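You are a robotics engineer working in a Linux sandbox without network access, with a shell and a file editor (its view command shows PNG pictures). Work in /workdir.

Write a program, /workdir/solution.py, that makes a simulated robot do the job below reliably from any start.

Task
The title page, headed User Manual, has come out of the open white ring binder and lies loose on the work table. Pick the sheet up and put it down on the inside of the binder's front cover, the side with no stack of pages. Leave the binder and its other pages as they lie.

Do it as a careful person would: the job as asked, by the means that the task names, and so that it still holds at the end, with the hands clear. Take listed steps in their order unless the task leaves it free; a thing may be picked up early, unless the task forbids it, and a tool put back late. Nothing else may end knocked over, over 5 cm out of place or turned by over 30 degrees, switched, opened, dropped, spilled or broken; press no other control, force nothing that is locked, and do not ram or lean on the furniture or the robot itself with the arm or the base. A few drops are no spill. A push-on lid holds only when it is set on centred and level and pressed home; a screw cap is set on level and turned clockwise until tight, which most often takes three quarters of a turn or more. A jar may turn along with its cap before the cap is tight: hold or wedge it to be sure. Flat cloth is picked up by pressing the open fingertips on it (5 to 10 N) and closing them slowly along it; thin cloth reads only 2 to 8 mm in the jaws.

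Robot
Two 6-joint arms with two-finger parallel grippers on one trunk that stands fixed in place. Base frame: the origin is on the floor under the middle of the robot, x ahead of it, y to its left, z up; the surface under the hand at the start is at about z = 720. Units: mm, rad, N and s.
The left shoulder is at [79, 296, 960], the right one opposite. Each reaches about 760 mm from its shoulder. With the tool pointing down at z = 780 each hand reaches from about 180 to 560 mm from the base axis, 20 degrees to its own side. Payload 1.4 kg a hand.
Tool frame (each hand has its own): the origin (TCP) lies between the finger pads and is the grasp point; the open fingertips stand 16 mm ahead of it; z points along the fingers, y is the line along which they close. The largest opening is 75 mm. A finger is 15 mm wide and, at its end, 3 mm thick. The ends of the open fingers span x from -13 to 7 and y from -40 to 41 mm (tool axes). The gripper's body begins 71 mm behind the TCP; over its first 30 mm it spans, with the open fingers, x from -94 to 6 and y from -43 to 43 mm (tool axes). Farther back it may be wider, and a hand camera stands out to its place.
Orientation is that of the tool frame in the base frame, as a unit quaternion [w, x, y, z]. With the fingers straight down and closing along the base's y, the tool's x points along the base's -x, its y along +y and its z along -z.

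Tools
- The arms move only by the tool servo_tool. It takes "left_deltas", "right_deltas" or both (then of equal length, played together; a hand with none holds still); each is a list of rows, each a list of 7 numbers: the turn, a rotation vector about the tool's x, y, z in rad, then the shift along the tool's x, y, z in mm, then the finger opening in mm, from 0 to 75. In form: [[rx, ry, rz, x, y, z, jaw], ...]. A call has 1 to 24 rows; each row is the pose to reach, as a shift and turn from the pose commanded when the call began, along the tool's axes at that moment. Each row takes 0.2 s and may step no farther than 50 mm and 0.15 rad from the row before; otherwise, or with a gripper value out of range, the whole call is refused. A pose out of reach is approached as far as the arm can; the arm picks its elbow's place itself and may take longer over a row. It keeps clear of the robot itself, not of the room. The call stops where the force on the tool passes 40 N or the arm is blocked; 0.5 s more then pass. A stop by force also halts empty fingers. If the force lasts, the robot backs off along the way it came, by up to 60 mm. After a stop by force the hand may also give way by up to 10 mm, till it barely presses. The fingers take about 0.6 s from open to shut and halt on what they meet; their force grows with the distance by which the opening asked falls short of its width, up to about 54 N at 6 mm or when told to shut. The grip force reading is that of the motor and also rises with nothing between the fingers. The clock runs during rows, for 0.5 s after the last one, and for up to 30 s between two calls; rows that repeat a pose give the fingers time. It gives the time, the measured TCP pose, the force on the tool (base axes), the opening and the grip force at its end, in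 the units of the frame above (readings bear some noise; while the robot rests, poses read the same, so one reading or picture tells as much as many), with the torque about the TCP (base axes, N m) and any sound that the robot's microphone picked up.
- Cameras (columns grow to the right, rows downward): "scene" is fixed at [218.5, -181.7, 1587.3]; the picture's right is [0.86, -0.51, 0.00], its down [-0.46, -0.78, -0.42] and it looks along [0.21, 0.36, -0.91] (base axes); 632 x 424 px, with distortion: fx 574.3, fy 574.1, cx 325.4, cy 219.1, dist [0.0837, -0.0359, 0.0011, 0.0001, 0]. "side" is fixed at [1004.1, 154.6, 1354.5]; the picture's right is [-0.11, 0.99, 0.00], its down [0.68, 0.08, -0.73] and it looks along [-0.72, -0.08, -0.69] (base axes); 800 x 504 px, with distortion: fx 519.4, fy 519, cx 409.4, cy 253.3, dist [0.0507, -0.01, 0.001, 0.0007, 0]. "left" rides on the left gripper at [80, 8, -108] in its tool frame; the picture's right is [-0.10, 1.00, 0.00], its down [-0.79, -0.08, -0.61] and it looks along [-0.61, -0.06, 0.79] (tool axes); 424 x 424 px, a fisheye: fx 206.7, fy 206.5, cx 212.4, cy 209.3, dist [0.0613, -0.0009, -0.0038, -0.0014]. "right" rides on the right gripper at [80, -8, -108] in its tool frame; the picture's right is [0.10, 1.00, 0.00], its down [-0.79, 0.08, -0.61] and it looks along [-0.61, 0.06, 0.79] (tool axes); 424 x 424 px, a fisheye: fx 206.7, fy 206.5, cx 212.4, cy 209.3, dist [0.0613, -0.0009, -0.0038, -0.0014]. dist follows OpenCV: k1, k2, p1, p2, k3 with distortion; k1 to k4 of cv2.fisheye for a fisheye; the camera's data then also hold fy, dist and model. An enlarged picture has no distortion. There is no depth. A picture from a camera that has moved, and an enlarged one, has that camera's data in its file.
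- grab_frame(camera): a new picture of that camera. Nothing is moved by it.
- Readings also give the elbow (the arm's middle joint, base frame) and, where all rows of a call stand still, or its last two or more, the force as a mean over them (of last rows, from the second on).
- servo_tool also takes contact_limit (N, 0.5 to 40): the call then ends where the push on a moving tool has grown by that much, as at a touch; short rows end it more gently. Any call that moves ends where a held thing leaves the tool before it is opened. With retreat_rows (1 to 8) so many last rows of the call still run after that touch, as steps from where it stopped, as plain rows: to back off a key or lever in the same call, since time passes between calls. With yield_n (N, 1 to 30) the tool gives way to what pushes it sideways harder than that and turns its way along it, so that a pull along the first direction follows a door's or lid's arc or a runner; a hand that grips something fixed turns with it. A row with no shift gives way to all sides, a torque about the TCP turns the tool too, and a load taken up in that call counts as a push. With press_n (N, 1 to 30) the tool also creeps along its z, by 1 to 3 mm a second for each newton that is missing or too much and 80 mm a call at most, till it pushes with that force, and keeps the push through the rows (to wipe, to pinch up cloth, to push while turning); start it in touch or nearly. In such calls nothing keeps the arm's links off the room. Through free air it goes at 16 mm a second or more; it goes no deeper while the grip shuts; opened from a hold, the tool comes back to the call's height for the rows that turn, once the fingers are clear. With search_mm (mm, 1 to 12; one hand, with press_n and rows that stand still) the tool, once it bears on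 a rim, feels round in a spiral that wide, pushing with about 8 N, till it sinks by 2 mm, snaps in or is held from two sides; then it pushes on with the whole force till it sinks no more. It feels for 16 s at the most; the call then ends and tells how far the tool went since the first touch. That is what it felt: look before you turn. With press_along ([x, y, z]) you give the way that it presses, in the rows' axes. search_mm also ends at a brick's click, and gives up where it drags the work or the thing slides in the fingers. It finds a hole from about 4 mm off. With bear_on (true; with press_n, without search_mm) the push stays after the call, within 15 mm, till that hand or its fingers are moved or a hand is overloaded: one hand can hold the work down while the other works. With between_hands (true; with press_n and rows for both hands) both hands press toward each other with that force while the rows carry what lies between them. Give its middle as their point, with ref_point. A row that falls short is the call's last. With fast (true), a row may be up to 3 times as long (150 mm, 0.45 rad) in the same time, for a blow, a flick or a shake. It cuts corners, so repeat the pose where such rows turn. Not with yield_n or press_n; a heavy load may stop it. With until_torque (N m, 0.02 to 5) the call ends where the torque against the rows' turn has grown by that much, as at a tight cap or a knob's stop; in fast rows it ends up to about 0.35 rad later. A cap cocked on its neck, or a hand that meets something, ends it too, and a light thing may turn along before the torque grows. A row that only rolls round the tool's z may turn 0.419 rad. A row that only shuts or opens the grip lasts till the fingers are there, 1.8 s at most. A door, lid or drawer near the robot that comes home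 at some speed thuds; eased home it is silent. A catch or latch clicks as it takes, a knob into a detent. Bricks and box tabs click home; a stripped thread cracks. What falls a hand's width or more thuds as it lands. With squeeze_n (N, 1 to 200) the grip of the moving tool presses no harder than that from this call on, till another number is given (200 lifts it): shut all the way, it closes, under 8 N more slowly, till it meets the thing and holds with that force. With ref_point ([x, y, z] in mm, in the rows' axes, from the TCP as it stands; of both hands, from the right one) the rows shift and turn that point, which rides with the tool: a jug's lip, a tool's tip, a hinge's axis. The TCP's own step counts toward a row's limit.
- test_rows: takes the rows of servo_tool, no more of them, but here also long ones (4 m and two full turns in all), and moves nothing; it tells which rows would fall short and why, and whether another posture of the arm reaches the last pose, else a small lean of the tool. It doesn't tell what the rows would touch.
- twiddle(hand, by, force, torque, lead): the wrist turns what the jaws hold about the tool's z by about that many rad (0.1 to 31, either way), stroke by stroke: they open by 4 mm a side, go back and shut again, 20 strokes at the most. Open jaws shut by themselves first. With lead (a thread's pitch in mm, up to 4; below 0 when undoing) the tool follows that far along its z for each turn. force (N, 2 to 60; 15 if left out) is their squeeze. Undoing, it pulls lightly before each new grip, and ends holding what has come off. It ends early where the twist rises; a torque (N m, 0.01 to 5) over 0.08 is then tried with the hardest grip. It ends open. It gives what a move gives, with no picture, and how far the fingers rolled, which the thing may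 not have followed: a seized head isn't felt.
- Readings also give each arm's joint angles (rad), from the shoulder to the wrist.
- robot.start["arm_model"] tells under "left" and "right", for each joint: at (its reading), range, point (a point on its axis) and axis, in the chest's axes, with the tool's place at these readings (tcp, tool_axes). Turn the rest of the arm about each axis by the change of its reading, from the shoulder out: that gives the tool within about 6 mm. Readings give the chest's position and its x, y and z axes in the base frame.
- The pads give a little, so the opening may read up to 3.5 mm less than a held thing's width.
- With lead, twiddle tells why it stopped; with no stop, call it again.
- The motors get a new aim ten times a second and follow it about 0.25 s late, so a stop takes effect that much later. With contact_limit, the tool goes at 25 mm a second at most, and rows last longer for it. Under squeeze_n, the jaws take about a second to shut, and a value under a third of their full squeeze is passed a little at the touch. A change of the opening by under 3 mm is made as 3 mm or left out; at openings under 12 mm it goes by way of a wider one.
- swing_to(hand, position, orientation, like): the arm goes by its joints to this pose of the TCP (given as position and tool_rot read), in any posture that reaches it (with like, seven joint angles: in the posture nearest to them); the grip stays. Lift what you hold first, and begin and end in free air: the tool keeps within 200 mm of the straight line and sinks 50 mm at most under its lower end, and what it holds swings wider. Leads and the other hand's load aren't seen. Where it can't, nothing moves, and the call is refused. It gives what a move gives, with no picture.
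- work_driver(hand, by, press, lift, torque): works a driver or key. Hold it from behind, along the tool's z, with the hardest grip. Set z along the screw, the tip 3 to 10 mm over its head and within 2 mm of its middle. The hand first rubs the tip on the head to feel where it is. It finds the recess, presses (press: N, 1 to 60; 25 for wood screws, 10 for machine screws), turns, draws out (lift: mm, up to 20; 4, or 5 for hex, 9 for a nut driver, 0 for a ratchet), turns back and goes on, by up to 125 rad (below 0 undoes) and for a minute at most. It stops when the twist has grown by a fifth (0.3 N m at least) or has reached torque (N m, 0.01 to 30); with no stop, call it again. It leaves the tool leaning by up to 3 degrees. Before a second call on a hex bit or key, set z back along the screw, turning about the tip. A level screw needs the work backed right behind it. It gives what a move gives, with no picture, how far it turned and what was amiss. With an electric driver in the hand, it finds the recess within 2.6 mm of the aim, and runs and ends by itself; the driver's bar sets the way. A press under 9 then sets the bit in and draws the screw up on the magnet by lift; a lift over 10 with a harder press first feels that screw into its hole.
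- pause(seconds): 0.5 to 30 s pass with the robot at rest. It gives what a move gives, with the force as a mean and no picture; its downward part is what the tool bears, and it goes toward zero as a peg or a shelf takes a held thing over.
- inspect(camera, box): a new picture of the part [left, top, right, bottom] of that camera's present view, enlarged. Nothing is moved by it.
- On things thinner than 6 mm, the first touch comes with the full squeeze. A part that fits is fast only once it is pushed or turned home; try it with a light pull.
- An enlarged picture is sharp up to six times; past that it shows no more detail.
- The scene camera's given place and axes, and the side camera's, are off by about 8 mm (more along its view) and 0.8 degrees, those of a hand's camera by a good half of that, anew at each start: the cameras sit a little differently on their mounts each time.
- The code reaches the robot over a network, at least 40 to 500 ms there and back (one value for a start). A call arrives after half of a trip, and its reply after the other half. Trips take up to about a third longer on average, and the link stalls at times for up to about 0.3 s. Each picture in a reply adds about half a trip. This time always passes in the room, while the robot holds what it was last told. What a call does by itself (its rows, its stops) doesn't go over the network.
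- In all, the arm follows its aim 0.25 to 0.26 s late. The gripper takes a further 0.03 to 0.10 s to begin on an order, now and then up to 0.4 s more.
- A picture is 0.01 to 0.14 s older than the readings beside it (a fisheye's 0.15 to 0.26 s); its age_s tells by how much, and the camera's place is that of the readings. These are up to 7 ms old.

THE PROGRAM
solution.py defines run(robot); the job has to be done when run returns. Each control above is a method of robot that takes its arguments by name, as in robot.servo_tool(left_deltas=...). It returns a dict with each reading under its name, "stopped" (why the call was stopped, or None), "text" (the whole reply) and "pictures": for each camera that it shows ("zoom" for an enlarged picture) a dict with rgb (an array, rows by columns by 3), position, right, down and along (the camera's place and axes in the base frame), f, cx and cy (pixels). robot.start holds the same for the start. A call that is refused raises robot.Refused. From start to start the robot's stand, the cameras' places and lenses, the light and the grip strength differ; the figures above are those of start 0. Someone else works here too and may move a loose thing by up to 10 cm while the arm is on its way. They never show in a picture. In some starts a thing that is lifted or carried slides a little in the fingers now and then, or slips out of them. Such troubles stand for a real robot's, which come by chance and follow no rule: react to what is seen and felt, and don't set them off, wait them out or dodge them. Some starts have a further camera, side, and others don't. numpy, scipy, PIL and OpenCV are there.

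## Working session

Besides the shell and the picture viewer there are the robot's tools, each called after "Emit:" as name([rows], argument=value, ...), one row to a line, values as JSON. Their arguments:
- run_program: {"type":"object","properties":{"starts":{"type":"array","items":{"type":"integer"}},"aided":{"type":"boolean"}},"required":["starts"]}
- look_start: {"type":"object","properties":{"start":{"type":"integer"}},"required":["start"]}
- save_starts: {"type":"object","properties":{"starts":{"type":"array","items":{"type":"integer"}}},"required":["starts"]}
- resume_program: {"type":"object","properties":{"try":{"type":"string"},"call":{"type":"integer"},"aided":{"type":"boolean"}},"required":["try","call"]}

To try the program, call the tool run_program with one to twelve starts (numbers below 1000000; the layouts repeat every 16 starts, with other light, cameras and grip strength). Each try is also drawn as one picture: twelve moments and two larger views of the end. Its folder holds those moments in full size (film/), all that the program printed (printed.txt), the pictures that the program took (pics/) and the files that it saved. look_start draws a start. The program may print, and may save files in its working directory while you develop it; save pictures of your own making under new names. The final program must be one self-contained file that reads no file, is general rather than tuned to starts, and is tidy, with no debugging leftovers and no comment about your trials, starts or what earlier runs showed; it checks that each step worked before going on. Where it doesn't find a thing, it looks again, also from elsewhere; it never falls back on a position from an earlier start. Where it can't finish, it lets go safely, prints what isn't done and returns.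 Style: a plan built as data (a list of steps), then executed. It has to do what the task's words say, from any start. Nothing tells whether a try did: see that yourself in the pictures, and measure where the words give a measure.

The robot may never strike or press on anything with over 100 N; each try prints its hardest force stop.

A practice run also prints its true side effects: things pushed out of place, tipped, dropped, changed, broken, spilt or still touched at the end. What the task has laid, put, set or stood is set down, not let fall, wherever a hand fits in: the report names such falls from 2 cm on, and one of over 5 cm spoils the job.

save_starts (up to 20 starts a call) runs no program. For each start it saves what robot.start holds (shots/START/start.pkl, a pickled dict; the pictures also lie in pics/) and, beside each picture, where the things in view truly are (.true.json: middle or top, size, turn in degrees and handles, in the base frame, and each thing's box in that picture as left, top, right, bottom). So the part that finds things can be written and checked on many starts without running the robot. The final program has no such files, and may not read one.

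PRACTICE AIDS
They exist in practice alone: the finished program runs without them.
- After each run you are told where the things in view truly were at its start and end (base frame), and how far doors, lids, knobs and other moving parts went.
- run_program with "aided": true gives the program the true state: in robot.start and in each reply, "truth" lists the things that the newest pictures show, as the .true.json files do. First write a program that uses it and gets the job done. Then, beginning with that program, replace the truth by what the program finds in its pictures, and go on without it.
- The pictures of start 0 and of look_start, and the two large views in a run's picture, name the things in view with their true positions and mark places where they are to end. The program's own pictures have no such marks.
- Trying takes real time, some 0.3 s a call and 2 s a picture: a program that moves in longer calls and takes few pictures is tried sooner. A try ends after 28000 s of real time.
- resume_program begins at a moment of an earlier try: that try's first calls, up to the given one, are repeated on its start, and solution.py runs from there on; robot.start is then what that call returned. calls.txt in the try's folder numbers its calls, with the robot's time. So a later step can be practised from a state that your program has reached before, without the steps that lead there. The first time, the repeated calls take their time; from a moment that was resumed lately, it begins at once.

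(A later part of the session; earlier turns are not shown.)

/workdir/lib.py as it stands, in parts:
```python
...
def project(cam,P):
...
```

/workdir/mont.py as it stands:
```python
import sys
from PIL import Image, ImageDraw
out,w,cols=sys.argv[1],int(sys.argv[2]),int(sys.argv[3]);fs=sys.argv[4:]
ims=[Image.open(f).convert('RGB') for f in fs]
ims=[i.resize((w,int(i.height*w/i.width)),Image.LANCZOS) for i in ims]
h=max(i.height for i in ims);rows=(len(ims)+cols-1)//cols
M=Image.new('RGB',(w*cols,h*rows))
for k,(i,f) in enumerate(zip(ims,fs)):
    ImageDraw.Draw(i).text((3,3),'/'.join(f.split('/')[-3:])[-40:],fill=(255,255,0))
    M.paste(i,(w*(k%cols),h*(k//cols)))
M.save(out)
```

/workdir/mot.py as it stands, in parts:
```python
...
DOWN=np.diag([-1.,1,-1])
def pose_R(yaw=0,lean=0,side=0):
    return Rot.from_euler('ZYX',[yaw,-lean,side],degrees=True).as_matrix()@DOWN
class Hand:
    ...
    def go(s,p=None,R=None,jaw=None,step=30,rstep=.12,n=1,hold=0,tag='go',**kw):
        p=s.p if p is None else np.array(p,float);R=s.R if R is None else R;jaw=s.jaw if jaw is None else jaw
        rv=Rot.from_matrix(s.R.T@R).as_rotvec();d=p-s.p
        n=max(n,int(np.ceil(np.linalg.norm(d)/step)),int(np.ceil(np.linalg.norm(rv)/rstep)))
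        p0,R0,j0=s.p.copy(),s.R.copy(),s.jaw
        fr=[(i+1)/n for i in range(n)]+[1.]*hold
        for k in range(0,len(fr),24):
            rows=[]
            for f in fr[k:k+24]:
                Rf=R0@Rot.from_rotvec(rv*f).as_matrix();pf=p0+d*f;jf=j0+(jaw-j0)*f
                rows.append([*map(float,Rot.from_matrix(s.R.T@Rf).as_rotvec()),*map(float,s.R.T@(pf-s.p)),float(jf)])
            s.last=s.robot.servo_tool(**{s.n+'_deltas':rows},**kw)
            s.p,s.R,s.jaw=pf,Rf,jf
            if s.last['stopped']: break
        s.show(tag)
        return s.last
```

```bash
cd /workdir; cat >> mot.py <<'E'
def grip_R(az,pitch,roll=0):
    B=np.array([[0,-1,0],[0,0,-1],[1,0,0.]]).T
    return Rot.from_euler('ZYX',[az,pitch,roll],degrees=True).as_matrix()@B
def side_R(yaw,tilt,psi):
    return Rot.from_euler('z',yaw,degrees=True).as_matrix()@Rot.from_euler('x',-(90-tilt),degrees=True).as_matrix()@DOWN@Rot.from_euler('y',psi,degrees=True).as_matrix()
def Rz(a): return Rot.from_euler('z',a,degrees=True).as_matrix()
def truth(r,name='user manual page'):
    return [t for t in r['truth'] if t['name']==name][0]
def zoom_at(robot,cam,P,half=90):
    u,v=project(robot.start['pictures'][cam],P)
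    H,W=robot.start['pictures'][cam]['rgb'].shape[:2]
    u=min(max(u,half*1.3),W-half*1.3);v=min(max(v,half),H-half)
    return robot.inspect(camera=cam,box=[int(u-half*1.3),int(v-half),int(u+half*1.3),int(v+half)])
E
cat > exp.py <<'E'
def run(robot):
    C=np.array(truth(robot.start)['own_corners'])
    ring=np.array(truth(robot.start,'ring binder')['centre'])
    yedge=ring[1]+532
    L=Hand(robot,'left')
    u=(C[2]-C[1]);u/=np.linalg.norm(u);v=np.array([-u[1],u[0],0])
    a0=np.degrees(np.arctan2(u[1],u[0]))
    tip=C[0]+u*45-v*90
    R=pose_R(-10,20)
    g=tip-R[:,2]*16
    L.go(g+[0,0,120],R,jaw=0,tag='above')
    robot.grab_frame(camera='left')
    L.go(g+[0,0,20],tag='low')
    for k in (0,-10,-20,-25):
        L.go(g+[0,0,k],step=4,hold=2,tag='touch')
    robot.grab_frame(camera='left')
    a1=22
    u1=Rz(a1)[:,0];v1=Rz(a1)[:,1]
    G=np.array([520,yedge+45,720])
    nl=G-u1*170
    tip1=nl+u1*45-v1*90
    R1=Rz(a1-a0)@R
    g1=tip1-R1[:,2]*16
    for f in (.25,.5,.75,1):
        L.go(g+(g1-g)*f+[0,0,-22],Rz((a1-a0)*f)@R,step=10,tag='drag')
    L.go(L.p+[0,0,50],step=8,tag='up')
    L.go(L.p+[-50,0,120],jaw=75,tag='up')
    robot.grab_frame(camera='left')
    zoom_at(robot,'side',G)
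    Rg=side_R(a1,25,-30)
    L.go(G-Rg[:,2]*80+[0,0,100],Rg,tag='pre')
    robot.grab_frame(camera='left')
    robot.grab_frame(camera='side')
E
cat lib.py mot.py exp.py > solution.py
```

```text
(no output)
```

Emit:
run_program(starts=[1], aided=true)

```text
start 1: the program ran to its end; ended at 26 s after 19 calls; force stops 0; side effects: none; picture: runs/003_start1/film.png
truly, at the start (base frame, mm): user manual page middle [651.0, 168.0, 720.0], its own corners [[502.0, 253.0, 720.0], [524.0, 38.0, 720.0], [801.0, 67.0, 720.0], [779.0, 282.0, 720.0]], 100% lying open; open front cover of the binder top [288.0, 118.0, 723.0], turned 96.0 degrees; binder ring half middle [301.0, -17.0, 743.0], turned to -0.0 degrees (shut 0.0, open 20.0); binder ring half middle [299.0, 4.0, 743.0], turned to -0.0 degrees (shut 0.0, open 20.0); ring binder middle [300.0, -7.0, 724.0], turned 96.0 degrees; important information page middle [309.0, -108.0, 727.0], its own corners [[161.0, -21.0, 732.0], [181.0, -236.0, 725.0], [458.0, -211.0, 725.0], [439.0, 4.0, 732.0]], 100% lying open; setting up page middle [311.0, -108.0, 726.0], its own corners [[162.0, -22.0, 731.0], [183.0, -237.0, 725.0], [461.0, -209.0, 725.0], [440.0, 6.0, 731.0]], 100% lying open; daily checks page middle [310.0, -107.0, 726.0], its own corners [[162.0, -22.0, 731.0], [183.0, -236.0, 724.0], [460.0, -209.0, 724.0], [440.0, 5.0, 731.0]], 100% lying open; service record page middle [309.0, -107.0, 725.0], its own corners [[161.0, -21.0, 731.0], [181.0, -235.0, 724.0], [459.0, -210.0, 724.0], [439.0, 5.0, 730.0]], 100% lying open; spare parts page middle [311.0, -107.0, 725.0], its own corners [[162.0, -22.0, 730.0], [184.0, -237.0, 724.0], [462.0, -208.0, 724.0], [440.0, 6.0, 730.0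]], 100% lying open; fault log page middle [309.0, -107.0, 725.0], its own corners [[161.0, -21.0, 729.0], [181.0, -235.0, 724.0], [459.0, -210.0, 724.0], [439.0, 5.0, 729.0]], 100% lying open; binder back cover middle [314.0, -149.0, 721.0], turned to 0.0 degrees (shut 97.0, open 0.0); ring lever middle [447.0, 8.0, 731.0], turned to -0.0 degrees (shut 0.0, open 40.0); ring lever middle [154.0, -21.0, 731.0], turned to -0.0 degrees (shut 0.0, open 40.0); binder front cover middle [287.0, 136.0, 721.0], turned to 0.0 degrees (shut 97.0, open 0.0); ballpoint pen middle [588.0, -205.0, 725.0], turned 41.0 degrees
truly, at the end (base frame, mm): user manual page middle [530.0, 457.0, 720.0], its own corners [[364.0, 498.0, 720.0], [444.0, 298.0, 720.0], [703.0, 402.0, 720.0], [623.0, 602.0, 711.0]], 100% lying open; open front cover of the binder top [288.0, 118.0, 723.0], turned 96.0 degrees; binder ring half middle [301.0, -17.0, 743.0], turned to -0.0 degrees (shut 0.0, open 20.0); binder ring half middle [299.0, 4.0, 743.0], turned to -0.0 degrees (shut 0.0, open 20.0); ring binder middle [300.0, -7.0, 724.0], turned 96.0 degrees; important information page middle [309.0, -108.0, 727.0], its own corners [[161.0, -21.0, 732.0], [181.0, -236.0, 725.0], [458.0, -211.0, 725.0], [439.0, 4.0, 732.0]], 100% lying open; setting up page middle [311.0, -108.0, 726.0], its own corners [[162.0, -22.0, 731.0], [183.0, -237.0, 725.0], [461.0, -209.0, 725.0], [440.0, 6.0, 731.0]], 100% lying open; spare parts page middle [311.0, -107.0, 725.0], its own corners [[162.0, -22.0, 730.0], [184.0, -237.0, 724.0], [462.0, -208.0, 724.0], [440.0, 6.0, 730.0]], 100% lying open; binder back cover middle [314.0, -149.0, 721.0], turned to 0.0 degrees (shut 97.0, open 0.0); ring lever middle [447.0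, 8.0, 731.0], turned to -0.0 degrees (shut 0.0, open 40.0); ring lever middle [154.0, -21.0, 731.0], turned to -0.0 degrees (shut 0.0, open 40.0); binder front cover middle [287.0, 136.0, 721.0], turned to 0.0 degrees (shut 97.0, open 0.0); ballpoint pen middle [588.0, -205.0, 725.0], turned 41.0 degrees; pen button middle [634.0, -162.0, 725.0], slid to -0.0 (shut 0.0, open 6.0)
truly, parts that move: binder ring half turns from 0 (shut) to 20 (open) degrees: -0 at the start, -0 to -0 on the way, -0 at the end; binder ring half turns from 0 (shut) to 20 (open) degrees: -0 at the start, -0 to -0 on the way, -0 at the end; binder back cover turns from 97 (shut) to 0 (open) degrees: 0 at the start, 0 to 0 on the way, 0 at the end; ring lever turns from 0 (shut) to 40 (open) degrees: -0 at the start, -0 to -0 on the way, -0 at the end; ring lever turns from 0 (shut) to 40 (open) degrees: -0 at the start, -0 to -0 on the way, -0 at the end; binder front cover turns from 97 (shut) to 0 (open) degrees: 0 at the start, 0 to 0 on the way, 0 at the end; pen button slides from 0 (shut) to 6 (open) mm: -0 at the start, -0 to -0 on the way, -0 at the end
 710. ] pos=[563.8 165.2 737.1] rerr=[-1.  -2.7 -0.2] F=[-6.4  1.4  8.5] gap=0.0 gf=42.5 q=[0.262, 1.031, 0.0, 1.274, 0.436, 1.597, 0.082] stop=None
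     page [661.0, 165.0, 720.0] [[512.0, 250.0, 720.0], [535.0, 35.0, 720.0], [812.0, 65.0, 720.0], [789.0, 280.0, 720.0]] 721.0 1.0 {}
drag: t=12.8 cmd=[521.1 236.6 713. ] pos=[552.3 222.2 737.4] rerr=[-2.2 -6.6 -0.5] F=[ 3.1 -2.4  3.4] gap=0.0 gf=42.4 q=[0.15, 0.904, 0.0, 1.552, 0.216, 1.564, 0.045] stop=None
     page [650.0, 220.0, 720.0] [[499.0, 301.0, 720.0], [527.0, 87.0, 720.0], [803.0, 123.0, 720.0], [776.0, 337.0, 720.0]] 721.0 1.0 {}
drag: t=15.0 cmd=[491.6 304.1 713. ] pos=[526.5 293.  736.5] rerr=[-1.8 -7.  -0.8] F=[ 5.1 -2.   5.5] gap=0.0 gf=42.2 q=[0.002, 0.81, 0.0, 1.747, 0.112, 1.524, -0.031] stop=None
     page [625.0, 296.0, 720.0] [[468.0, 367.0, 720.0], [511.0, 155.0, 720.0], [784.0, 210.0, 720.0], [742.0, 422.0, 720.0]] 721.0 1.0 {}
drag: t=17.2 cmd=[462.  371.6 713. ] pos=[497.9 366.6 736.6] rerr=[-0.8 -7.4 -0.9] F=[ 2.4 -1.5  5.8] gap=0.0 gf=41.7 q=[-0.169, 0.747, 0.0, 1.878, 0.045, 1.487, -0.126] stop=None
     page [596.0, 376.0, 720.0] [[434.0, 435.0, 720.0], [493.0, 227.0, 720.0], [762.0, 303.0, 720.0], [703.0, 511.0, 720.0]] 721.0 1.0 {}
drag: t=19.4 cmd=[432.4 439.2 713. ] pos=[469.7 439.3 736.7] rerr=[ 0.4 -7.6 -0.9] F=[ 5.  -0.4  5.4] gap=0.0 gf=42.2 q=[-0.353, 0.723, 0.0, 1.927, 0.028, 1.445, -0.232] stop=None
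     page [567.0, 455.0, 720.0] [[402.0, 501.0, 720.0], [476.0, 299.0, 720.0], [738.0, 395.0, 720.0], [664.0, 597.0, 712.0]] 721.0 1.0 {}
up: t=21.3 cmd=[432.4 439.2 763. ] pos=[428.7 435.5 756.6] rerr=[-0.8  0.6 -0.1] F=[ 0.3  0.1 -2.1] gap=0.0 gf=42.1 q=[-0.367, 0.63, 0.0, 1.95, 0.241, 1.473, -0.244] stop=None
     page [530.0, 457.0, 720.0] [[364.0, 498.0, 720.0], [444.0, 298.0, 720.0], [703.0, 402.0, 720.0], [623.0, 602.0, 711.0]] 721.0 1.0 {}
up: t=22.9 cmd=[382.4 439.2 883. ] pos=[380.3 437.9 878.5] rerr=[-0.2  0.7  0.1] F=[ 1.4 -0.3 -1.8] gap=75.0 gf=0.1 q=[-0.419, 0.229, 0.0, 1.976, 0.614, 1.468, -0.295] stop=None
     page [530.0, 457.0, 720.0] [[364.0, 498.0, 720.0], [444.0, 298.0, 720.0], [703.0, 402.0, 720.0], [623.0, 602.0, 711.0]] 721.0 1.0 {}
pre: t=25.7 cmd=[459.4 613.2 849.3] pos=[458.7 612.3 851.9] rerr=[ 1.   0.1 -0.1] F=[ -4.2 -11.3   1.4] gap=75.0 gf=0.1 q=[-0.965, 1.36, 0.0, 0.518, 1.286, 0.386, -0.269] stop=None
     page [530.0, 457.0, 720.0] [[364.0, 498.0, 720.0], [444.0, 298.0, 720.0], [703.0, 402.0, 720.0], [623.0, 602.0, 711.0]] 721.0 1.0 {}
```

```bash
cd /workdir; head -12 runs/003_start1/printed.txt | cut -c1-250; ls runs/003_start1/pics/*.png; python3 mont.py m.png 560 3 $(ls runs/003_start1/pics/*.png | grep -v 000_)
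```

```text
above: t=2.6 cmd=[550.7 169.1 855. ] pos=[549.7 169.5 859.8] rerr=[-0.2 -0.2 -0.1] F=[-10.4   2.6  -0.6] gap=0.0 gf=42.7 q=[0.262, 0.833, 0.0, 1.126, 0.831, 1.597, 0.082] stop=None
     page [651.0, 168.0, 720.0] [[502.0, 253.0, 720.0], [524.0, 38.0, 720.0], [801.0, 67.0, 720.0], [779.0, 282.0, 720.0]] 721.0 1.0 {}
low: t=4.1 cmd=[550.7 169.1 755. ] pos=[555.2 169.2 763.7] rerr=[-0.4 -0.8  0. ] F=[ 3.2 -1.6  2.1] gap=0.0 gf=42.3 q=[0.26, 0.974, 0.0, 1.265, 0.539, 1.597, 0.082] stop=None
     page [651.0, 168.0, 720.0] [[502.0, 253.0, 720.0], [524.0, 38.0, 720.0], [801.0, 67.0, 720.0], [779.0, 282.0, 720.0]] 721.0 1.0 {}
touch: t=6.1 cmd=[550.7 169.1 735. ] pos=[553.7 168.4 742.3] rerr=[-0.4 -0.7 -0.1] F=[-1.7  0.2  1.5] gap=0.0 gf=41.7 q=[0.262, 1.012, 0.0, 1.283, 0.485, 1.597, 0.082] stop=None
     page [651.0, 168.0, 720.0] [[502.0, 253.0, 720.0], [524.0, 38.0, 720.0], [801.0, 67.0, 720.0], [779.0, 282.0, 720.0]] 721.0 1.0 {}
touch: t=7.6 cmd=[550.7 169.1 725. ] pos=[556.7 167.3 737.9] rerr=[-0.6 -1.4  0. ] F=[-1.8  0.5  2.7] gap=0.0 gf=41.9 q=[0.262, 1.021, 0.0, 1.285, 0.461, 1.597, 0.082] stop=None
     page [653.0, 167.0, 720.0] [[504.0, 252.0, 720.0], [527.0, 37.0, 720.0], [804.0, 67.0, 720.0], [782.0, 281.0, 720.0]] 721.0 1.0 {}
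touch: t=9.2 cmd=[550.7 169.1 715. ] pos=[559.7 166.9 737.4] rerr=[-0.8 -2.1 -0. ] F=[-6.7  1.7  7. ] gap=0.0 gf=42.0 q=[0.262, 1.026, 0.0, 1.283, 0.447, 1.597, 0.082] stop=None
     page [657.0, 166.0, 720.0] [[508.0, 251.0, 720.0], [530.0, 36.0, 720.0], [808.0, 66.0, 720.0], [785.0, 281.0, 720.0]] 721.0 1.0 {}
touch: t=10.6 cmd=[550.7 169.1 710. ] pos=[563.8 165.2 737.1] rerr=[-1.  -2.7 -0.2] F=[-6.4  1.4  8.5] gap=0.0 gf=42.5 q=[0.262, 1.031, 0.0, 1.274, 0.436, 1.597, 0.082] stop=None
     page [661.0, 165.0, 720.0] [[512.0, 250.0, 720.0], [535.0, 35.0, 720.0], [812.0, 65.0, 720.0], [789.0, 280.0, 720.0]] 721.0 1.0 {}
runs/003_start1/pics/000_left.png
runs/003_start1/pics/000_right.png
runs/003_start1/pics/000_scene.png
runs/003_start1/pics/000_side.png
runs/003_start1/pics/002_left.png
runs/003_start1/pics/009_left.png
runs/003_start1/pics/018_left.png
runs/003_start1/pics/019_zoom.png
runs/003_start1/pics/022_left.png
runs/003_start1/pics/023_side.png
```

View /workdir/m.png

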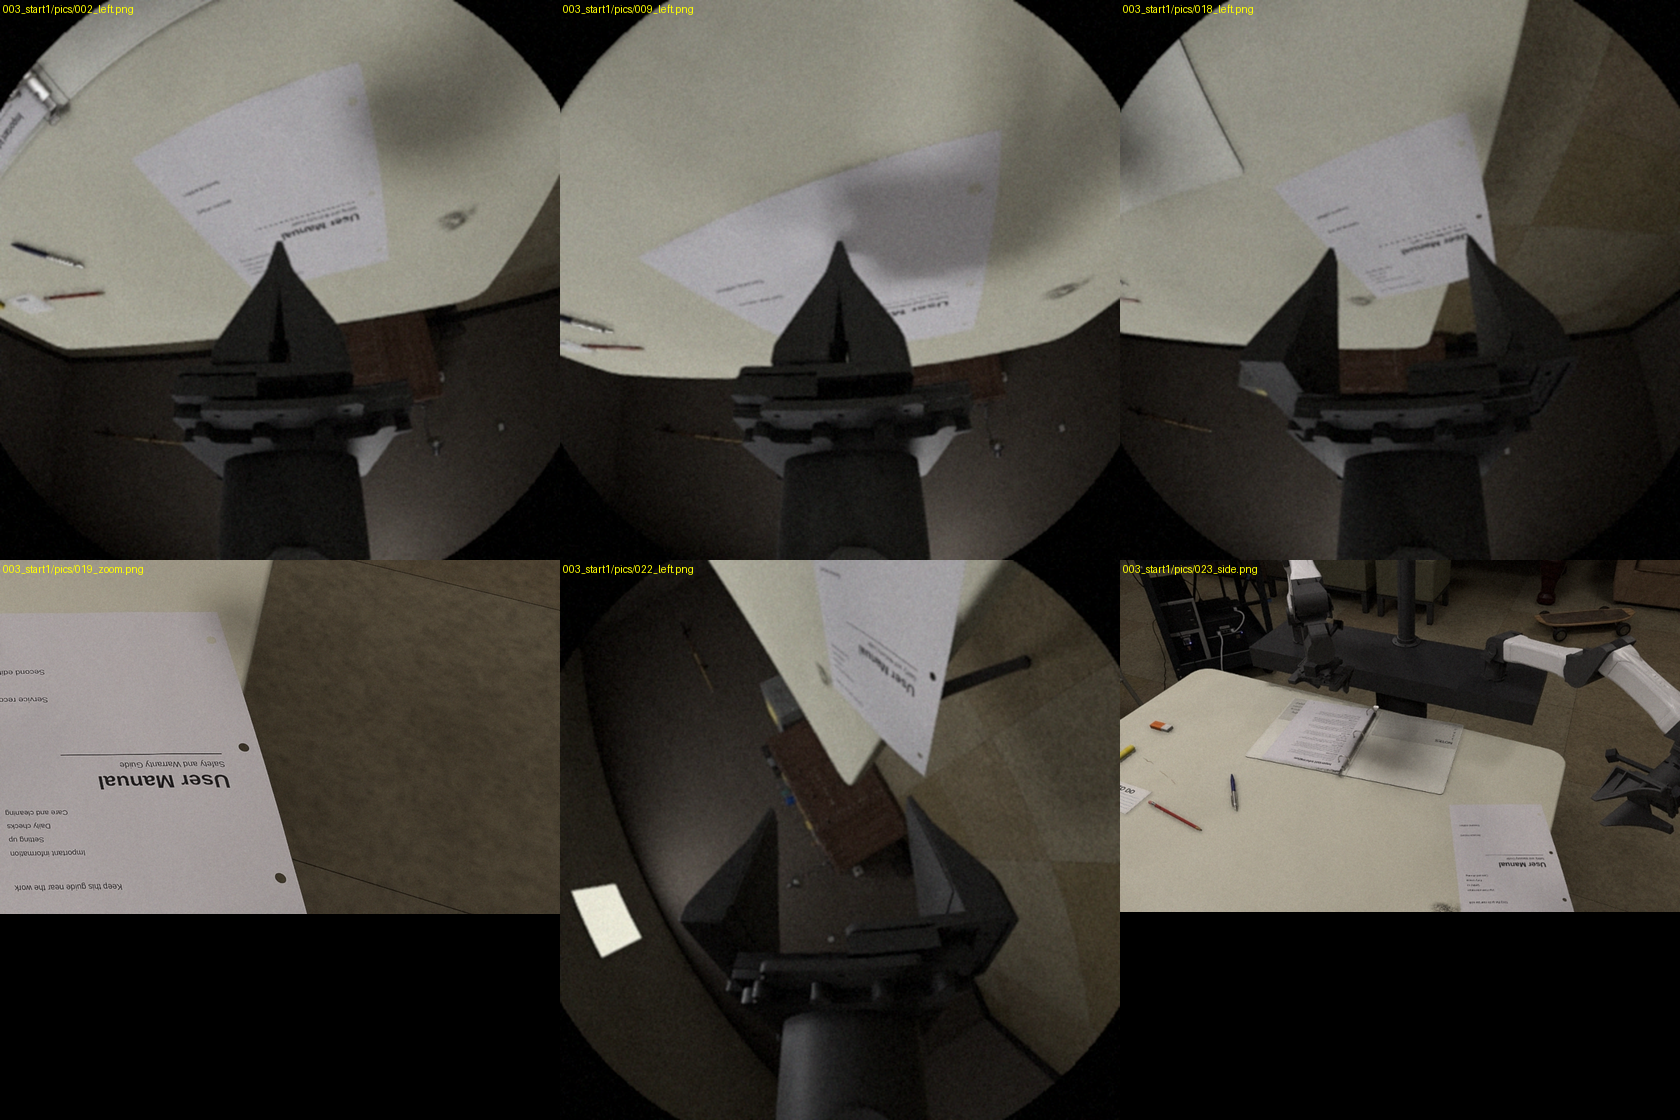

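```bash
cd /workdir; cat runs/003_start1/calls.txt; cat > exp.py <<'E'
def run(robot):
    r=robot.grab_frame(camera='side'); side=r['pictures']['side']
    robot.start['pictures']['side']=side
    C=np.array(truth(r)['own_corners']); goal=np.array(truth(r,'open front cover of the binder')['top'])
    L=Hand(robot,'left')
    u=(C[2]-C[1]);u[2]=0;u/=np.linalg.norm(u);v=np.array([-u[1],u[0],0])
    a1=np.degrees(np.arctan2(u[1],u[0]))
    s=105
    G=C[0]+u*(279-s); G[2]=720
    Rg=side_R(a1,25,-30)
    tcp=G-v*8+[0,0,15]
    pre=tcp+v*50-u*15
    L.go(pre+[0,0,100],Rg,tag='pre')
    L.go(pre,Rg,step=15,tag='pre')
    robot.grab_frame(camera='left'); zoom_at(robot,'side',G)
    L.go(tcp,Rg,step=8,tag='in')
    L.go(L.p+tcp-L.pos,tag='fix',hold=1)
    robot.grab_frame(camera='left'); zoom_at(robot,'side',G)
    r=L.go(jaw=0,n=8,hold=2,tag='shut'); print(r['text'][-300:])
    robot.grab_frame(camera='left'); zoom_at(robot,'side',G)
    L.go(L.p+[0,-30,60],step=10,tag='lift')
    robot.grab_frame(camera='left'); robot.grab_frame(camera='side')
    L.go(L.p+[-20,-100,80],side_R(a1-5,10,-30),step=15,tag='lift')
    robot.grab_frame(camera='left'); robot.grab_frame(camera='side')
    u2=Rz(6)[:,0];v2=Rz(6)[:,1]
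    end=goal+v2*(14+108-8)+u2*(139.5-s)
    L.go(end+[40,40,150],side_R(6,25,-30),step=15,tag='over')
    robot.grab_frame(camera='left'); robot.grab_frame(camera='side')
    L.go(end+[20,0,90],side_R(6,25,-30),step=10,tag='down')
    robot.grab_frame(camera='side')
    L.go(end+[10,0,50],side_R(6,25,-30),step=8,tag='down')
    robot.grab_frame(camera='side')
    L.go(end+[0,0,14],side_R(6,25,-30),step=8,tag='down')
    robot.grab_frame(camera='left'); robot.grab_frame(camera='side')
    L.go(L.p+[0,0,6],jaw=14,n=4,tag='open')
    L.go(L.p+v2*45-u2*15,step=6,tag='out')
    L.go(L.p+[50,60,120],tag='up')
    robot.grab_frame(camera='left'); robot.grab_frame(camera='side')
E
cat lib.py mot.py exp.py > solution.py
```

```text
1 2.6 s servo_tool
2 2.7 s grab_frame
3 4.1 s servo_tool
4 6.1 s servo_tool
5 7.6 s servo_tool
6 9.2 s servo_tool
7 10.6 s servo_tool
8 10.6 s grab_frame
9 12.8 s servo_tool
10 15.0 s servo_tool
11 17.2 s servo_tool
12 19.4 s servo_tool
13 21.3 s servo_tool
14 22.9 s servo_tool
15 23.0 s grab_frame
16 23.1 s inspect
17 25.7 s servo_tool
18 25.7 s grab_frame
19 25.8 s grab_frame
```

Emit:
resume_program(try="003_start1", call=15, aided=true)

```text
start 1: the program ran to its end; ended at 54 s after 33 calls; force stops 0; side effects: page is still touched; picture: runs/004_start1/film.png
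truly, at the start (base frame, mm): user manual page middle [651.0, 168.0, 720.0], its own corners [[502.0, 253.0, 720.0], [524.0, 38.0, 720.0], [801.0, 67.0, 720.0], [779.0, 282.0, 720.0]], 100% lying open; open front cover of the binder top [288.0, 118.0, 723.0], turned 96.0 degrees; binder ring half middle [301.0, -17.0, 743.0], turned to -0.0 degrees (shut 0.0, open 20.0); binder ring half middle [299.0, 4.0, 743.0], turned to -0.0 degrees (shut 0.0, open 20.0); ring binder middle [300.0, -7.0, 724.0], turned 96.0 degrees; important information page middle [309.0, -108.0, 727.0], its own corners [[161.0, -21.0, 732.0], [181.0, -236.0, 725.0], [458.0, -211.0, 725.0], [439.0, 4.0, 732.0]], 100% lying open; setting up page middle [311.0, -108.0, 726.0], its own corners [[162.0, -22.0, 731.0], [183.0, -237.0, 725.0], [461.0, -209.0, 725.0], [440.0, 6.0, 731.0]], 100% lying open; daily checks page middle [310.0, -107.0, 726.0], its own corners [[162.0, -22.0, 731.0], [183.0, -236.0, 724.0], [460.0, -209.0, 724.0], [440.0, 5.0, 731.0]], 100% lying open; service record page middle [309.0, -107.0, 725.0], its own corners [[161.0, -21.0, 731.0], [181.0, -235.0, 724.0], [459.0, -210.0, 724.0], [439.0, 5.0, 730.0]], 100% lying open; spare parts page middle [311.0, -107.0, 725.0], its own corners [[162.0, -22.0, 730.0], [184.0, -237.0, 724.0], [462.0, -208.0, 724.0], [440.0, 6.0, 730.0]], 100% lying open; fault log page middle [309.0, -107.0, 725.0], its own corners [[161.0, -21.0, 729.0], [181.0, -235.0, 724.0], [459.0, -210.0, 724.0], [439.0, 5.0, 729.0]], 100% lying open; binder back cover middle [314.0, -149.0, 721.0], turned to 0.0 degrees (shut 97.0, open 0.0); ring lever middle [447.0, 8.0, 731.0], turned to -0.0 degrees (shut 0.0, open 40.0); ring lever middle [154.0,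 -21.0, 731.0], turned to -0.0 degrees (shut 0.0, open 40.0); binder front cover middle [287.0, 136.0, 721.0], turned to 0.0 degrees (shut 97.0, open 0.0); ballpoint pen middle [588.0, -205.0, 725.0], turned 41.0 degrees
truly, at the end (base frame, mm): user manual page middle [383.0, 245.0, 745.0], its own corners [[352.0, 403.0, 720.0], [535.0, 289.0, 720.0], [418.0, 75.0, 785.0], [376.0, 273.0, 836.0]], 73% lying open; open front cover of the binder top [288.0, 118.0, 723.0], turned 96.0 degrees; binder front cover middle [287.0, 136.0, 721.0], turned to 0.0 degrees (shut 97.0, open 0.0); binder ring half middle [301.0, -17.0, 743.0], turned to -0.0 degrees (shut 0.0, open 20.0); binder ring half middle [299.0, 4.0, 743.0], turned to -0.0 degrees (shut 0.0, open 20.0); ring binder middle [300.0, -7.0, 724.0], turned 96.0 degrees; important information page middle [309.0, -108.0, 727.0], its own corners [[161.0, -21.0, 732.0], [181.0, -236.0, 725.0], [458.0, -211.0, 725.0], [439.0, 4.0, 732.0]], 100% lying open; setting up page middle [311.0, -108.0, 726.0], its own corners [[162.0, -22.0, 731.0], [183.0, -237.0, 725.0], [461.0, -209.0, 725.0], [440.0, 6.0, 731.0]], 100% lying open; daily checks page middle [310.0, -107.0, 726.0], its own corners [[162.0, -22.0, 731.0], [183.0, -236.0, 724.0], [460.0, -209.0, 724.0], [440.0, 5.0, 731.0]], 100% lying open; service record page middle [309.0, -107.0, 725.0], its own corners [[161.0, -21.0, 731.0], [181.0, -235.0, 724.0], [459.0, -210.0, 724.0], [439.0, 5.0, 730.0]], 100% lying open; spare parts page middle [311.0, -107.0, 725.0], its own corners [[162.0, -22.0, 730.0], [184.0, -237.0, 724.0], [462.0, -208.0, 724.0], [440.0, 6.0, 730.0]], 100% lying open; fault log page middle [309.0, -107.0, 725.0], its own corners [[161.0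, -21.0, 729.0], [181.0, -235.0, 724.0], [459.0, -210.0, 724.0], [439.0, 5.0, 729.0]], 100% lying open; warranty page middle [310.0, -107.0, 724.0], its own corners [[162.0, -21.0, 729.0], [182.0, -236.0, 723.0], [460.0, -209.0, 723.0], [439.0, 6.0, 729.0]], 100% lying open; binder back cover middle [314.0, -149.0, 721.0], turned to 0.0 degrees (shut 97.0, open 0.0); ring lever middle [447.0, 8.0, 731.0], turned to -0.0 degrees (shut 0.0, open 40.0); ring lever middle [154.0, -21.0, 731.0], turned to -0.0 degrees (shut 0.0, open 40.0)
truly, parts that move: binder ring half turns from 0 (shut) to 20 (open) degrees: -0 at the start, -0 to -0 on the way, -0 at the end; binder ring half turns from 0 (shut) to 20 (open) degrees: -0 at the start, -0 to -0 on the way, -0 at the end; binder back cover turns from 97 (shut) to 0 (open) degrees: 0 at the start, 0 to 0 on the way, 0 at the end; ring lever turns from 0 (shut) to 40 (open) degrees: -0 at the start, -0 to -0 on the way, -0 at the end; ring lever turns from 0 (shut) to 40 (open) degrees: -0 at the start, -0 to -0 on the way, -0 at the end; binder front cover turns from 97 (shut) to 0 (open) degrees: 0 at the start, 0 to 0 on the way, 0 at the end; pen button slides from 0 (shut) to 6 (open) mm: -0 at the start, -0 to -0 on the way, -0 at the end
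s=[512.1 429.  874.6] rerr=[ 0.3 -0.   0.8] F=[ 0.5  2.9 -0.3] gap=1.4 gf=54.6 q=[-0.646, 0.853, 0.0, 1.766, -0.363, 0.246, 0.808] stop=None
     page [518.0, 368.0, 801.0] [[365.0, 444.0, 795.0], [423.0, 262.0, 720.0], [683.0, 291.0, 791.0], [610.0, 464.0, 889.0]] 889.0 0.7 {}
over: t=43.0 cmd=[350.4 275.  873. ] pos=[353.3 276.  875.5] rerr=[-0.9  0.   0.1] F=[ 1.8  3.7 -1.3] gap=1.4 gf=55.1 q=[-0.482, 0.246, 0.0, 2.519, -0.077, 0.407, 0.269] stop=None
     page [379.0, 248.0, 796.0] [[276.0, 379.0, 795.0], [462.0, 318.0, 720.0], [481.0, 104.0, 777.0], [457.0, 292.0, 876.0]] 878.0 0.51 {}
down: t=45.4 cmd=[330.4 235.  813. ] pos=[333.1 236.5 819.1] rerr=[-0.2 -0.8 -0.2] F=[-0.7  2.3  4.3] gap=1.4 gf=55.2 q=[-0.368, 0.475, 0.0, 2.745, -0.749, 0.469, 0.487] stop=None
     page [367.0, 216.0, 759.0] [[233.0, 321.0, 744.0], [445.0, 329.0, 720.0], [469.0, 60.0, 745.0], [437.0, 250.0, 829.0]] 829.0 0.58 {}
down: t=47.3 cmd=[320.4 235.  773. ] pos=[320.7 235.2 777.6] rerr=[-0.2 -0.   0. ] F=[-0.2  0.4  4.2] gap=1.4 gf=55.1 q=[-0.382, 0.721, 0.0, 2.749, -0.96, 0.468, 0.459] stop=None
     page [376.0, 218.0, 740.0] [[266.0, 343.0, 722.0], [481.0, 324.0, 720.0], [463.0, 53.0, 742.0], [425.0, 252.0, 778.0]] 782.0 0.7 {}
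down: t=48.9 cmd=[310.4 235.  737. ] pos=[312.8 235.2 740.9] rerr=[-0.1 -0.   0.2] F=[0.8 0.4 3.3] gap=1.4 gf=55.3 q=[-0.394, 0.948, 0.0, 2.712, -1.131, 0.464, 0.436] stop=None
     page [392.0, 222.0, 732.0] [[317.0, 366.0, 720.0], [523.0, 303.0, 720.0], [460.0, 58.0, 767.0], [418.0, 255.0, 736.0]] 784.0 0.74 {}
open: t=50.5 cmd=[310.4 235.  743. ] pos=[312.9 235.7 744.7] rerr=[ 0.3 -0.4 -0.1] F=[ 0.5 -1.7 -3.7] gap=14.0 gf=0.1 q=[-0.396, 0.922, 0.0, 2.719, -1.107, 0.463, 0.422] stop=None
     page [394.0, 218.0, 737.0] [[334.0, 372.0, 720.0], [536.0, 296.0, 720.0], [447.0, 44.0, 756.0], [397.0, 227.0, 814.0]] 814.0 0.79 {}
out: t=52.7 cmd=[290.8 278.2 743. ] pos=[291.5 277.9 742.7] rerr=[ 0.3  0.2 -0.1] F=[ 1.3 -2.1 -1.9] gap=14.0 gf=0.1 q=[-0.621, 0.826, 0.0, 2.606, -0.408, 0.382, -0.099] stop=None
     page [380.0, 241.0, 742.0] [[350.0, 399.0, 720.0], [534.0, 286.0, 720.0], [410.0, 70.0, 786.0], [372.0, 270.0, 824.0]] 824.0 0.75 {}
up: t=53.4 cmd=[340.8 338.2 863. ] pos=[296.4 284.6 755. ] rerr=[ 0.4  0.2 -0.2] F=[ 0.9 -0.7 -3.7] gap=14.0 gf=0.1 q=[-0.632, 0.757, 0.0, 2.583, -0.293, 0.382, -0.131] stop=None
     page [383.0, 245.0, 745.0] [[352.0, 403.0, 720.0], [535.0, 289.0, 720.0], [418.0, 75.0, 784.0], [376.0, 273.0, 836.0]] 836.0 0.73 {}
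```

```bash
cd /workdir; grep -v '^right_\|^chest' runs/004_start1/printed.txt | head -22 | cut -c1-250;  python3 mont.py m.png 420 4 $(ls runs/004_start1/pics/*.png | grep -v 000_ | tail -18| head -16)
```

```text
pre: t=25.7 cmd=[495.9 596.2 835. ] pos=[497.7 596.6 843.2] rerr=[ 1.  -0.3 -0.2] F=[ -5.5 -10.3   2. ] gap=75.0 gf=0.1 q=[-0.888, 1.346, 0.0, 0.59, 1.047, 0.382, -0.077] stop=None
     page [530.0, 457.0, 720.0] [[364.0, 498.0, 720.0], [444.0, 298.0, 720.0], [703.0, 402.0, 720.0], [623.0, 602.0, 711.0]] 721.0 1.0 {}
pre: t=27.6 cmd=[495.9 596.2 735. ] pos=[498.7 597.7 745.8] rerr=[ 0.8 -0.5 -0. ] F=[-6.  -7.5  3.4] gap=75.0 gf=0.1 q=[-0.89, 1.602, 0.0, 0.457, 0.92, 0.382, -0.072] stop=None
     page [530.0, 457.0, 720.0] [[364.0, 498.0, 720.0], [444.0, 298.0, 720.0], [703.0, 402.0, 720.0], [623.0, 602.0, 711.0]] 721.0 1.0 {}
in: t=29.8 cmd=[528.4 555.4 735. ] pos=[528.4 554.7 734.9] rerr=[-0.7 -0.3 -0.1] F=[ 4.2  6.5 -4.8] gap=75.0 gf=0.1 q=[-0.796, 1.443, 0.0, 0.869, 0.459, 0.391, 0.173] stop=None
     page [530.0, 457.0, 720.0] [[364.0, 498.0, 720.0], [444.0, 298.0, 720.0], [703.0, 402.0, 720.0], [623.0, 602.0, 711.0]] 721.0 1.0 {}
fix: t=30.8 cmd=[528.5 556.1 735.1] pos=[528.3 554.3 735. ] rerr=[-0.7 -0.3 -0.1] F=[ 0.7  2.  -2.6] gap=75.0 gf=0.0 q=[-0.796, 1.443, 0.0, 0.869, 0.461, 0.391, 0.175] stop=None
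     page [530.0, 457.0, 720.0] [[364.0, 498.0, 720.0], [444.0, 298.0, 720.0], [703.0, 402.0, 720.0], [623.0, 602.0, 711.0]] 721.0 1.0 {}
shut: t=34.4 cmd=[528.5 556.1 735.1] pos=[528.9 555.  735.9] rerr=[-0.7 -0.2 -0.1] F=[3.  4.9 0.2] gap=1.4 gf=54.8 q=[-0.796, 1.443, 0.0, 0.866, 0.464, 0.393, 0.176] stop=None
     page [533.0, 453.0, 723.0] [[366.0, 493.0, 728.0], [447.0, 294.0, 720.0], [706.0, 399.0, 720.0], [624.0, 598.0, 731.0]] 736.0 1.0 {}
_gap: 75.0
left joints allow a turn about the tool's z of: [2.269, -1.92]
lift: t=36.6 cmd=[528.5 526.1 795.1] pos=[530.1 526.7 796.1] rerr=[-0.5 -0.3 -0.2] F=[ 5.7  9.3 -5.3] gap=1.4 gf=54.5 q=[-0.756, 1.173, 0.0, 1.187, 0.325, 0.408, 0.267] stop=None
     page [529.0, 437.0, 748.0] [[364.0, 481.0, 766.0], [437.0, 287.0, 720.0], [699.0, 381.0, 721.0], [625.0, 569.0, 797.0]] 797.0 0.98 {}
lift: t=39.3 cmd=[508.5 426.1 875.1] pos=[512.1 429.  874.6] rerr=[ 0.3 -0.   0.8] F=[ 0.5  2.9 -0.3] gap=1.4 gf=54.6 q=[-0.646, 0.853, 0.0, 1.766, -0.363, 0.246, 0.808] stop=None
     page [518.0, 368.0, 801.0] [[365.0, 444.0, 795.0], [423.0, 262.0, 720.0], [683.0, 291.0, 791.0], [610.0, 464.0, 889.0]] 889.0 0.7 {}
over: t=43.0 cmd=[350.4 275.  873. ] pos=[353.3 276.  875.5] rerr=[-0.9  0.   0.1] F=[ 1.8  3.7 -1.3] gap=1.4 gf=55.1 q=[-0.482, 0.246, 0.0, 2.519, -0.077, 0.407, 0.269] stop=None
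     page [379.0, 248.0, 796.0] [[276.0, 379.0, 795.0], [462.0, 318.0, 720.0], [481.0, 104.0, 777.0], [457.0, 292.0, 876.0]] 878.0 0.51 {}
down: t=45.4 cmd=[330.4 235.  813. ] pos=[333.1 236.5 819.1] rerr=[-0.2 -0.8 -0.2] F=[-0.7  2.3  4.3] gap=1.4 gf=55.2 q=[-0.368, 0.475, 0.0, 2.745, -0.749, 0.469, 0.487] stop=None
     page [367.0, 216.0, 759.0] [[233.0, 321.0, 744.0], [445.0, 329.0, 720.0], [469.0, 60.0, 745.0], [437.0, 250.0, 829.0]] 829.0 0.58 {}
down: t=47.3 cmd=[320.4 235.  773. ] pos=[320.7 235.2 777.6] rerr=[-0.2 -0.   0. ] F=[-0.2  0.4  4.2] gap=1.4 gf=55.1 q=[-0.382, 0.721, 0.0, 2.749, -0.96, 0.468, 0.459] stop=None
     page [376.0, 218.0, 740.0] [[266.0, 343.0, 722.0], [481.0, 324.0, 720.0], [463.0, 53.0, 742.0], [425.0, 252.0, 778.0]] 782.0 0.7 {}
```

View /workdir/m.png

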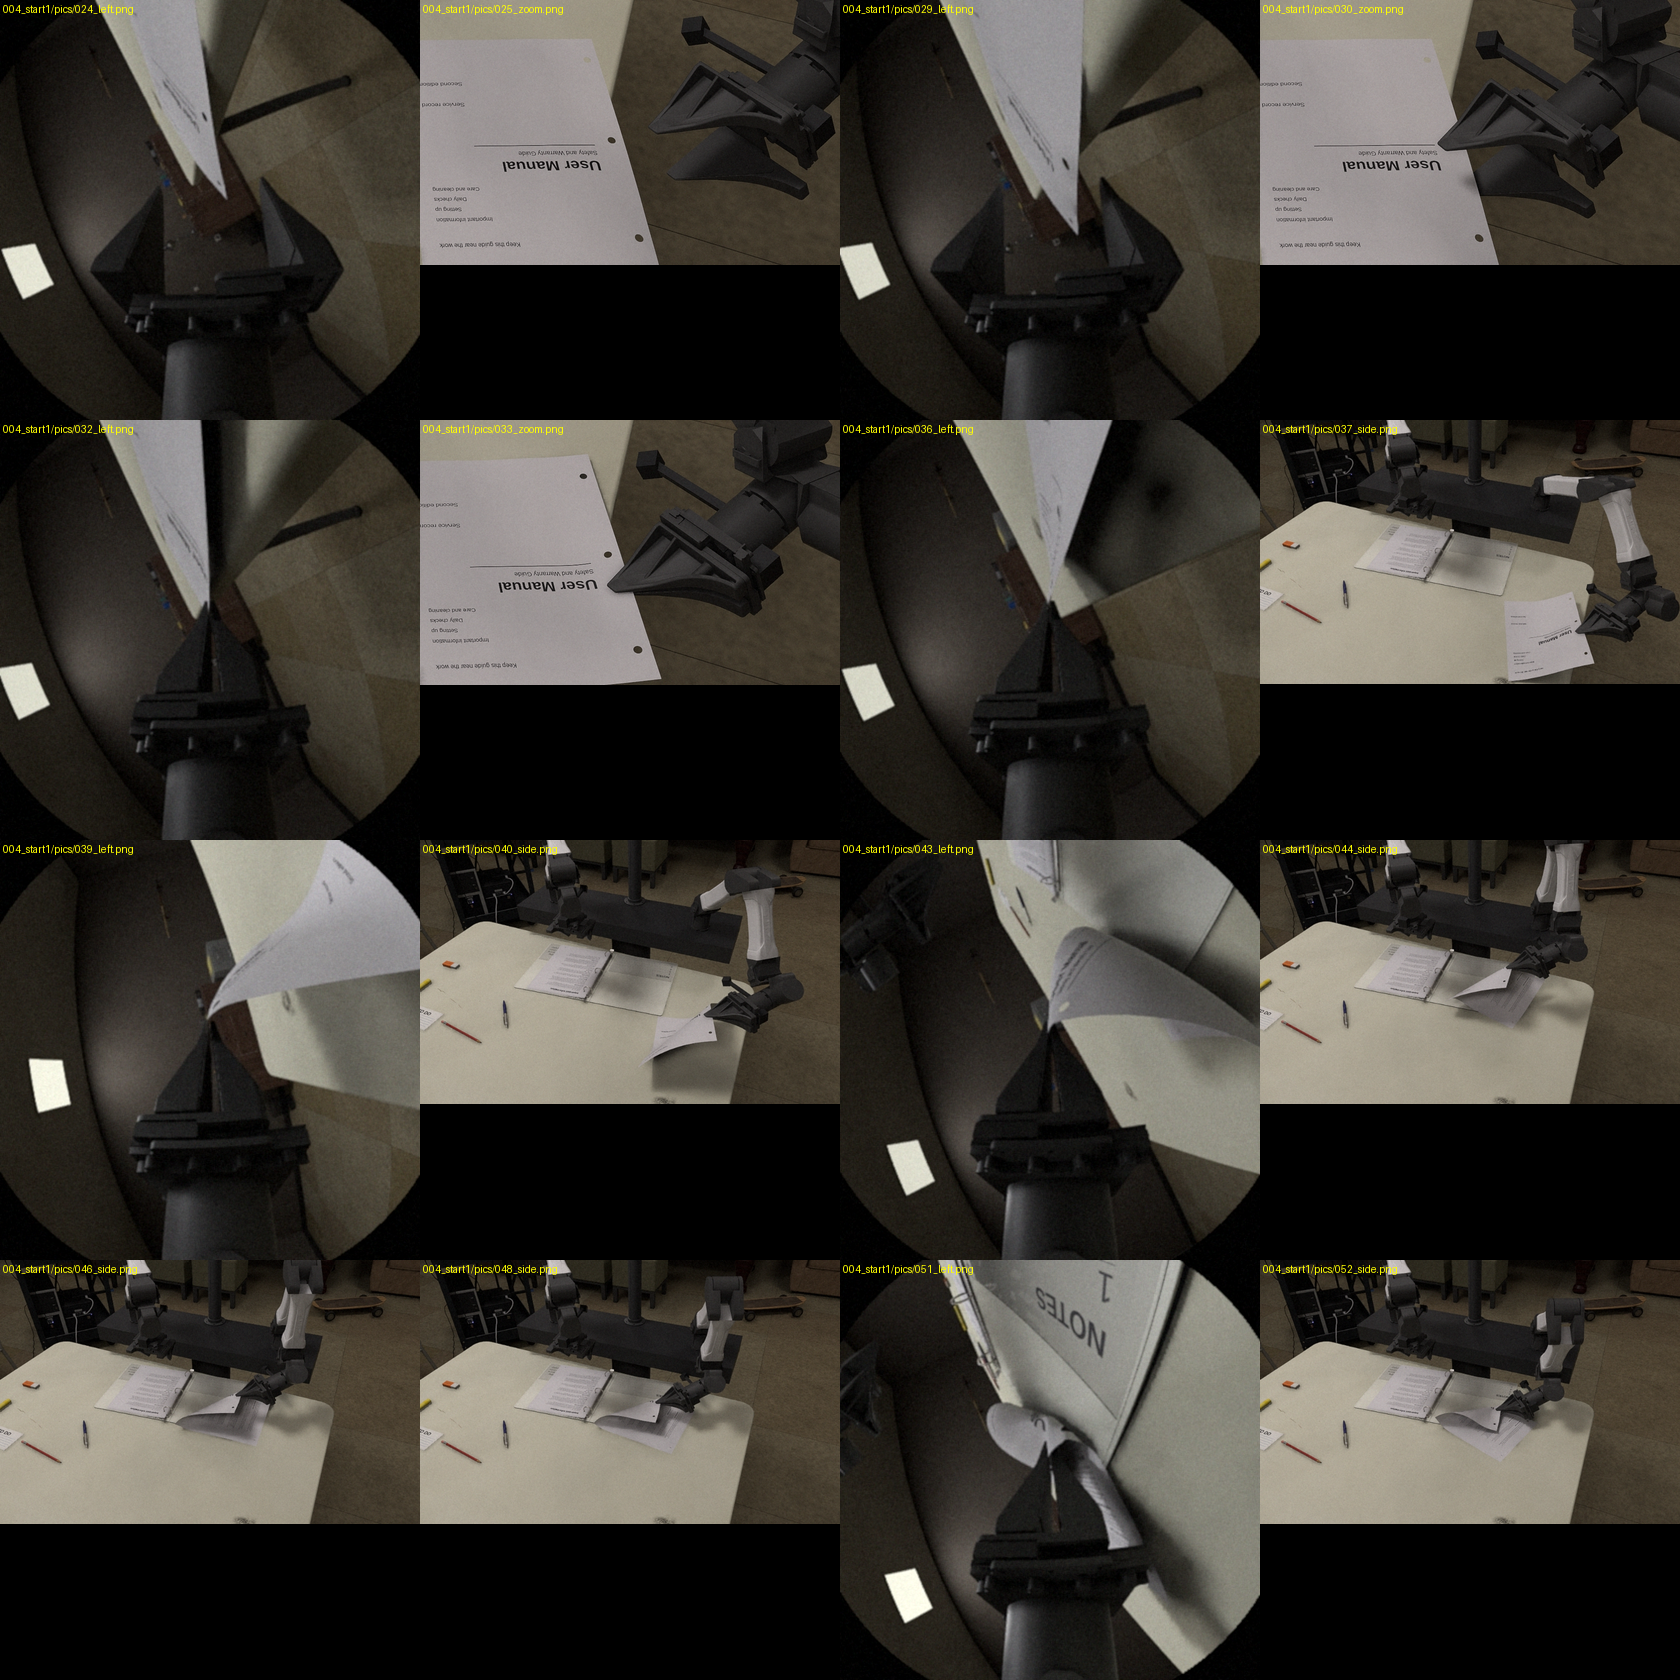

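```bash
cd /workdir; python3 - <<'E'
import re
s=open('mot.py').read()
s=s.replace("            if s.last['stopped']: break\n","""            extra=[l for l in s.last['text'].split('\\n') if not l.startswith(('left','right','chest','time_s'))]
            if extra: print('   NOTE',extra)
            if s.last['stopped']: break
""")
open('mot.py','w').write(s)
E
cat > exp.py <<'E'
def run(robot):
    C=np.array(truth(robot.start)['own_corners'])
    ring=np.array(truth(robot.start,'ring binder')['centre']); goal=np.array(truth(robot.start,'open front cover of the binder')['top'])
    yedge=ring[1]+532
    Rh=Hand(robot,'right'); Rh.go([300,-280,1000],tag='park')
    L=Hand(robot,'left')
    u=(C[2]-C[1]);u/=np.linalg.norm(u);v=np.array([-u[1],u[0],0])
    a0=np.degrees(np.arctan2(u[1],u[0]))
    tip=C[0]+u*45-v*100
    R=pose_R(-10,20)
    g=tip-R[:,2]*16
    L.go(g+[0,0,120],R,jaw=0,tag='above')
    L.go(g+[0,0,20],tag='low')
    L.go(g+[0,0,-20],step=4,hold=2,tag='touch')
    a1=22
    u1=Rz(a1)[:,0];v1=Rz(a1)[:,1]
    G=np.array([470,yedge+45,720])
    nl=G-u1*139.5
    tip1=nl+u1*45-v1*100
    R1=Rz(a1-a0)@R
    g1=tip1-R1[:,2]*16
    L.go(g1+[0,0,-20],R1,step=15,tag='drag')
    L.go(L.p+[0,0,50],step=8,tag='up')
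    r=L.go(L.p+[-20,0,100],jaw=75,tag='up')
    C=np.array(truth(r)['own_corners'])
    u=(C[2]-C[1]);u[2]=0;u/=np.linalg.norm(u);v=np.array([-u[1],u[0],0])
    a1=np.degrees(np.arctan2(u[1],u[0]))
    G=(C[0]+C[3])/2; G[2]=720
    psi=-28
    Rg=side_R(a1,25,psi)
    tcp=G-v*10+[0,0,13]
    pre=tcp+v*40-u*20
    L.go(pre+[0,0,100],Rg,tag='pre')
    L.go(pre,Rg,step=15,tag='pre')
    L.go(tcp,Rg,step=8,tag='in')
    r=L.go(jaw=0,n=8,hold=2,tag='shut')
    free=tcp-v*206-[0,0,13]
    for d,h,t in [(195,60,30),(160,120,40),(110,170,50),(80,215,50),(60,250,50)]:
        L.go(free+v*d+[0,0,h],side_R(a1,t,psi),step=12,tag=f'lift {d} {h}')
    robot.grab_frame(camera='left'); robot.grab_frame(camera='side')
    u2=Rz(6)[:,0];v2=Rz(6)[:,1]
    free=goal+v2*(12-108)
    L.go(free+v2*80+[0,0,250],side_R(6,50,psi),step=15,tag='over')
    robot.grab_frame(camera='left'); robot.grab_frame(camera='side')
    for d,h,t in [(80,205,50),(105,180,50),(140,145,45),(175,100,38),(198,55,30),(206,12,25)]:
        L.go(free+v2*d+[0,0,h],side_R(6,t,psi),step=10,tag=f'lay {d} {h}')
        robot.grab_frame(camera='side')
    robot.grab_frame(camera='left')
    L.go(L.p+[0,0,4],jaw=14,n=4,tag='open')
    L.go(L.p+v2*50,step=6,tag='out')
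    L.go(L.p+[50,60,120],tag='up')
    robot.grab_frame(camera='left'); robot.grab_frame(camera='side')
E
cat lib.py mot.py exp.py > solution.py
```

```text
(no output)
```

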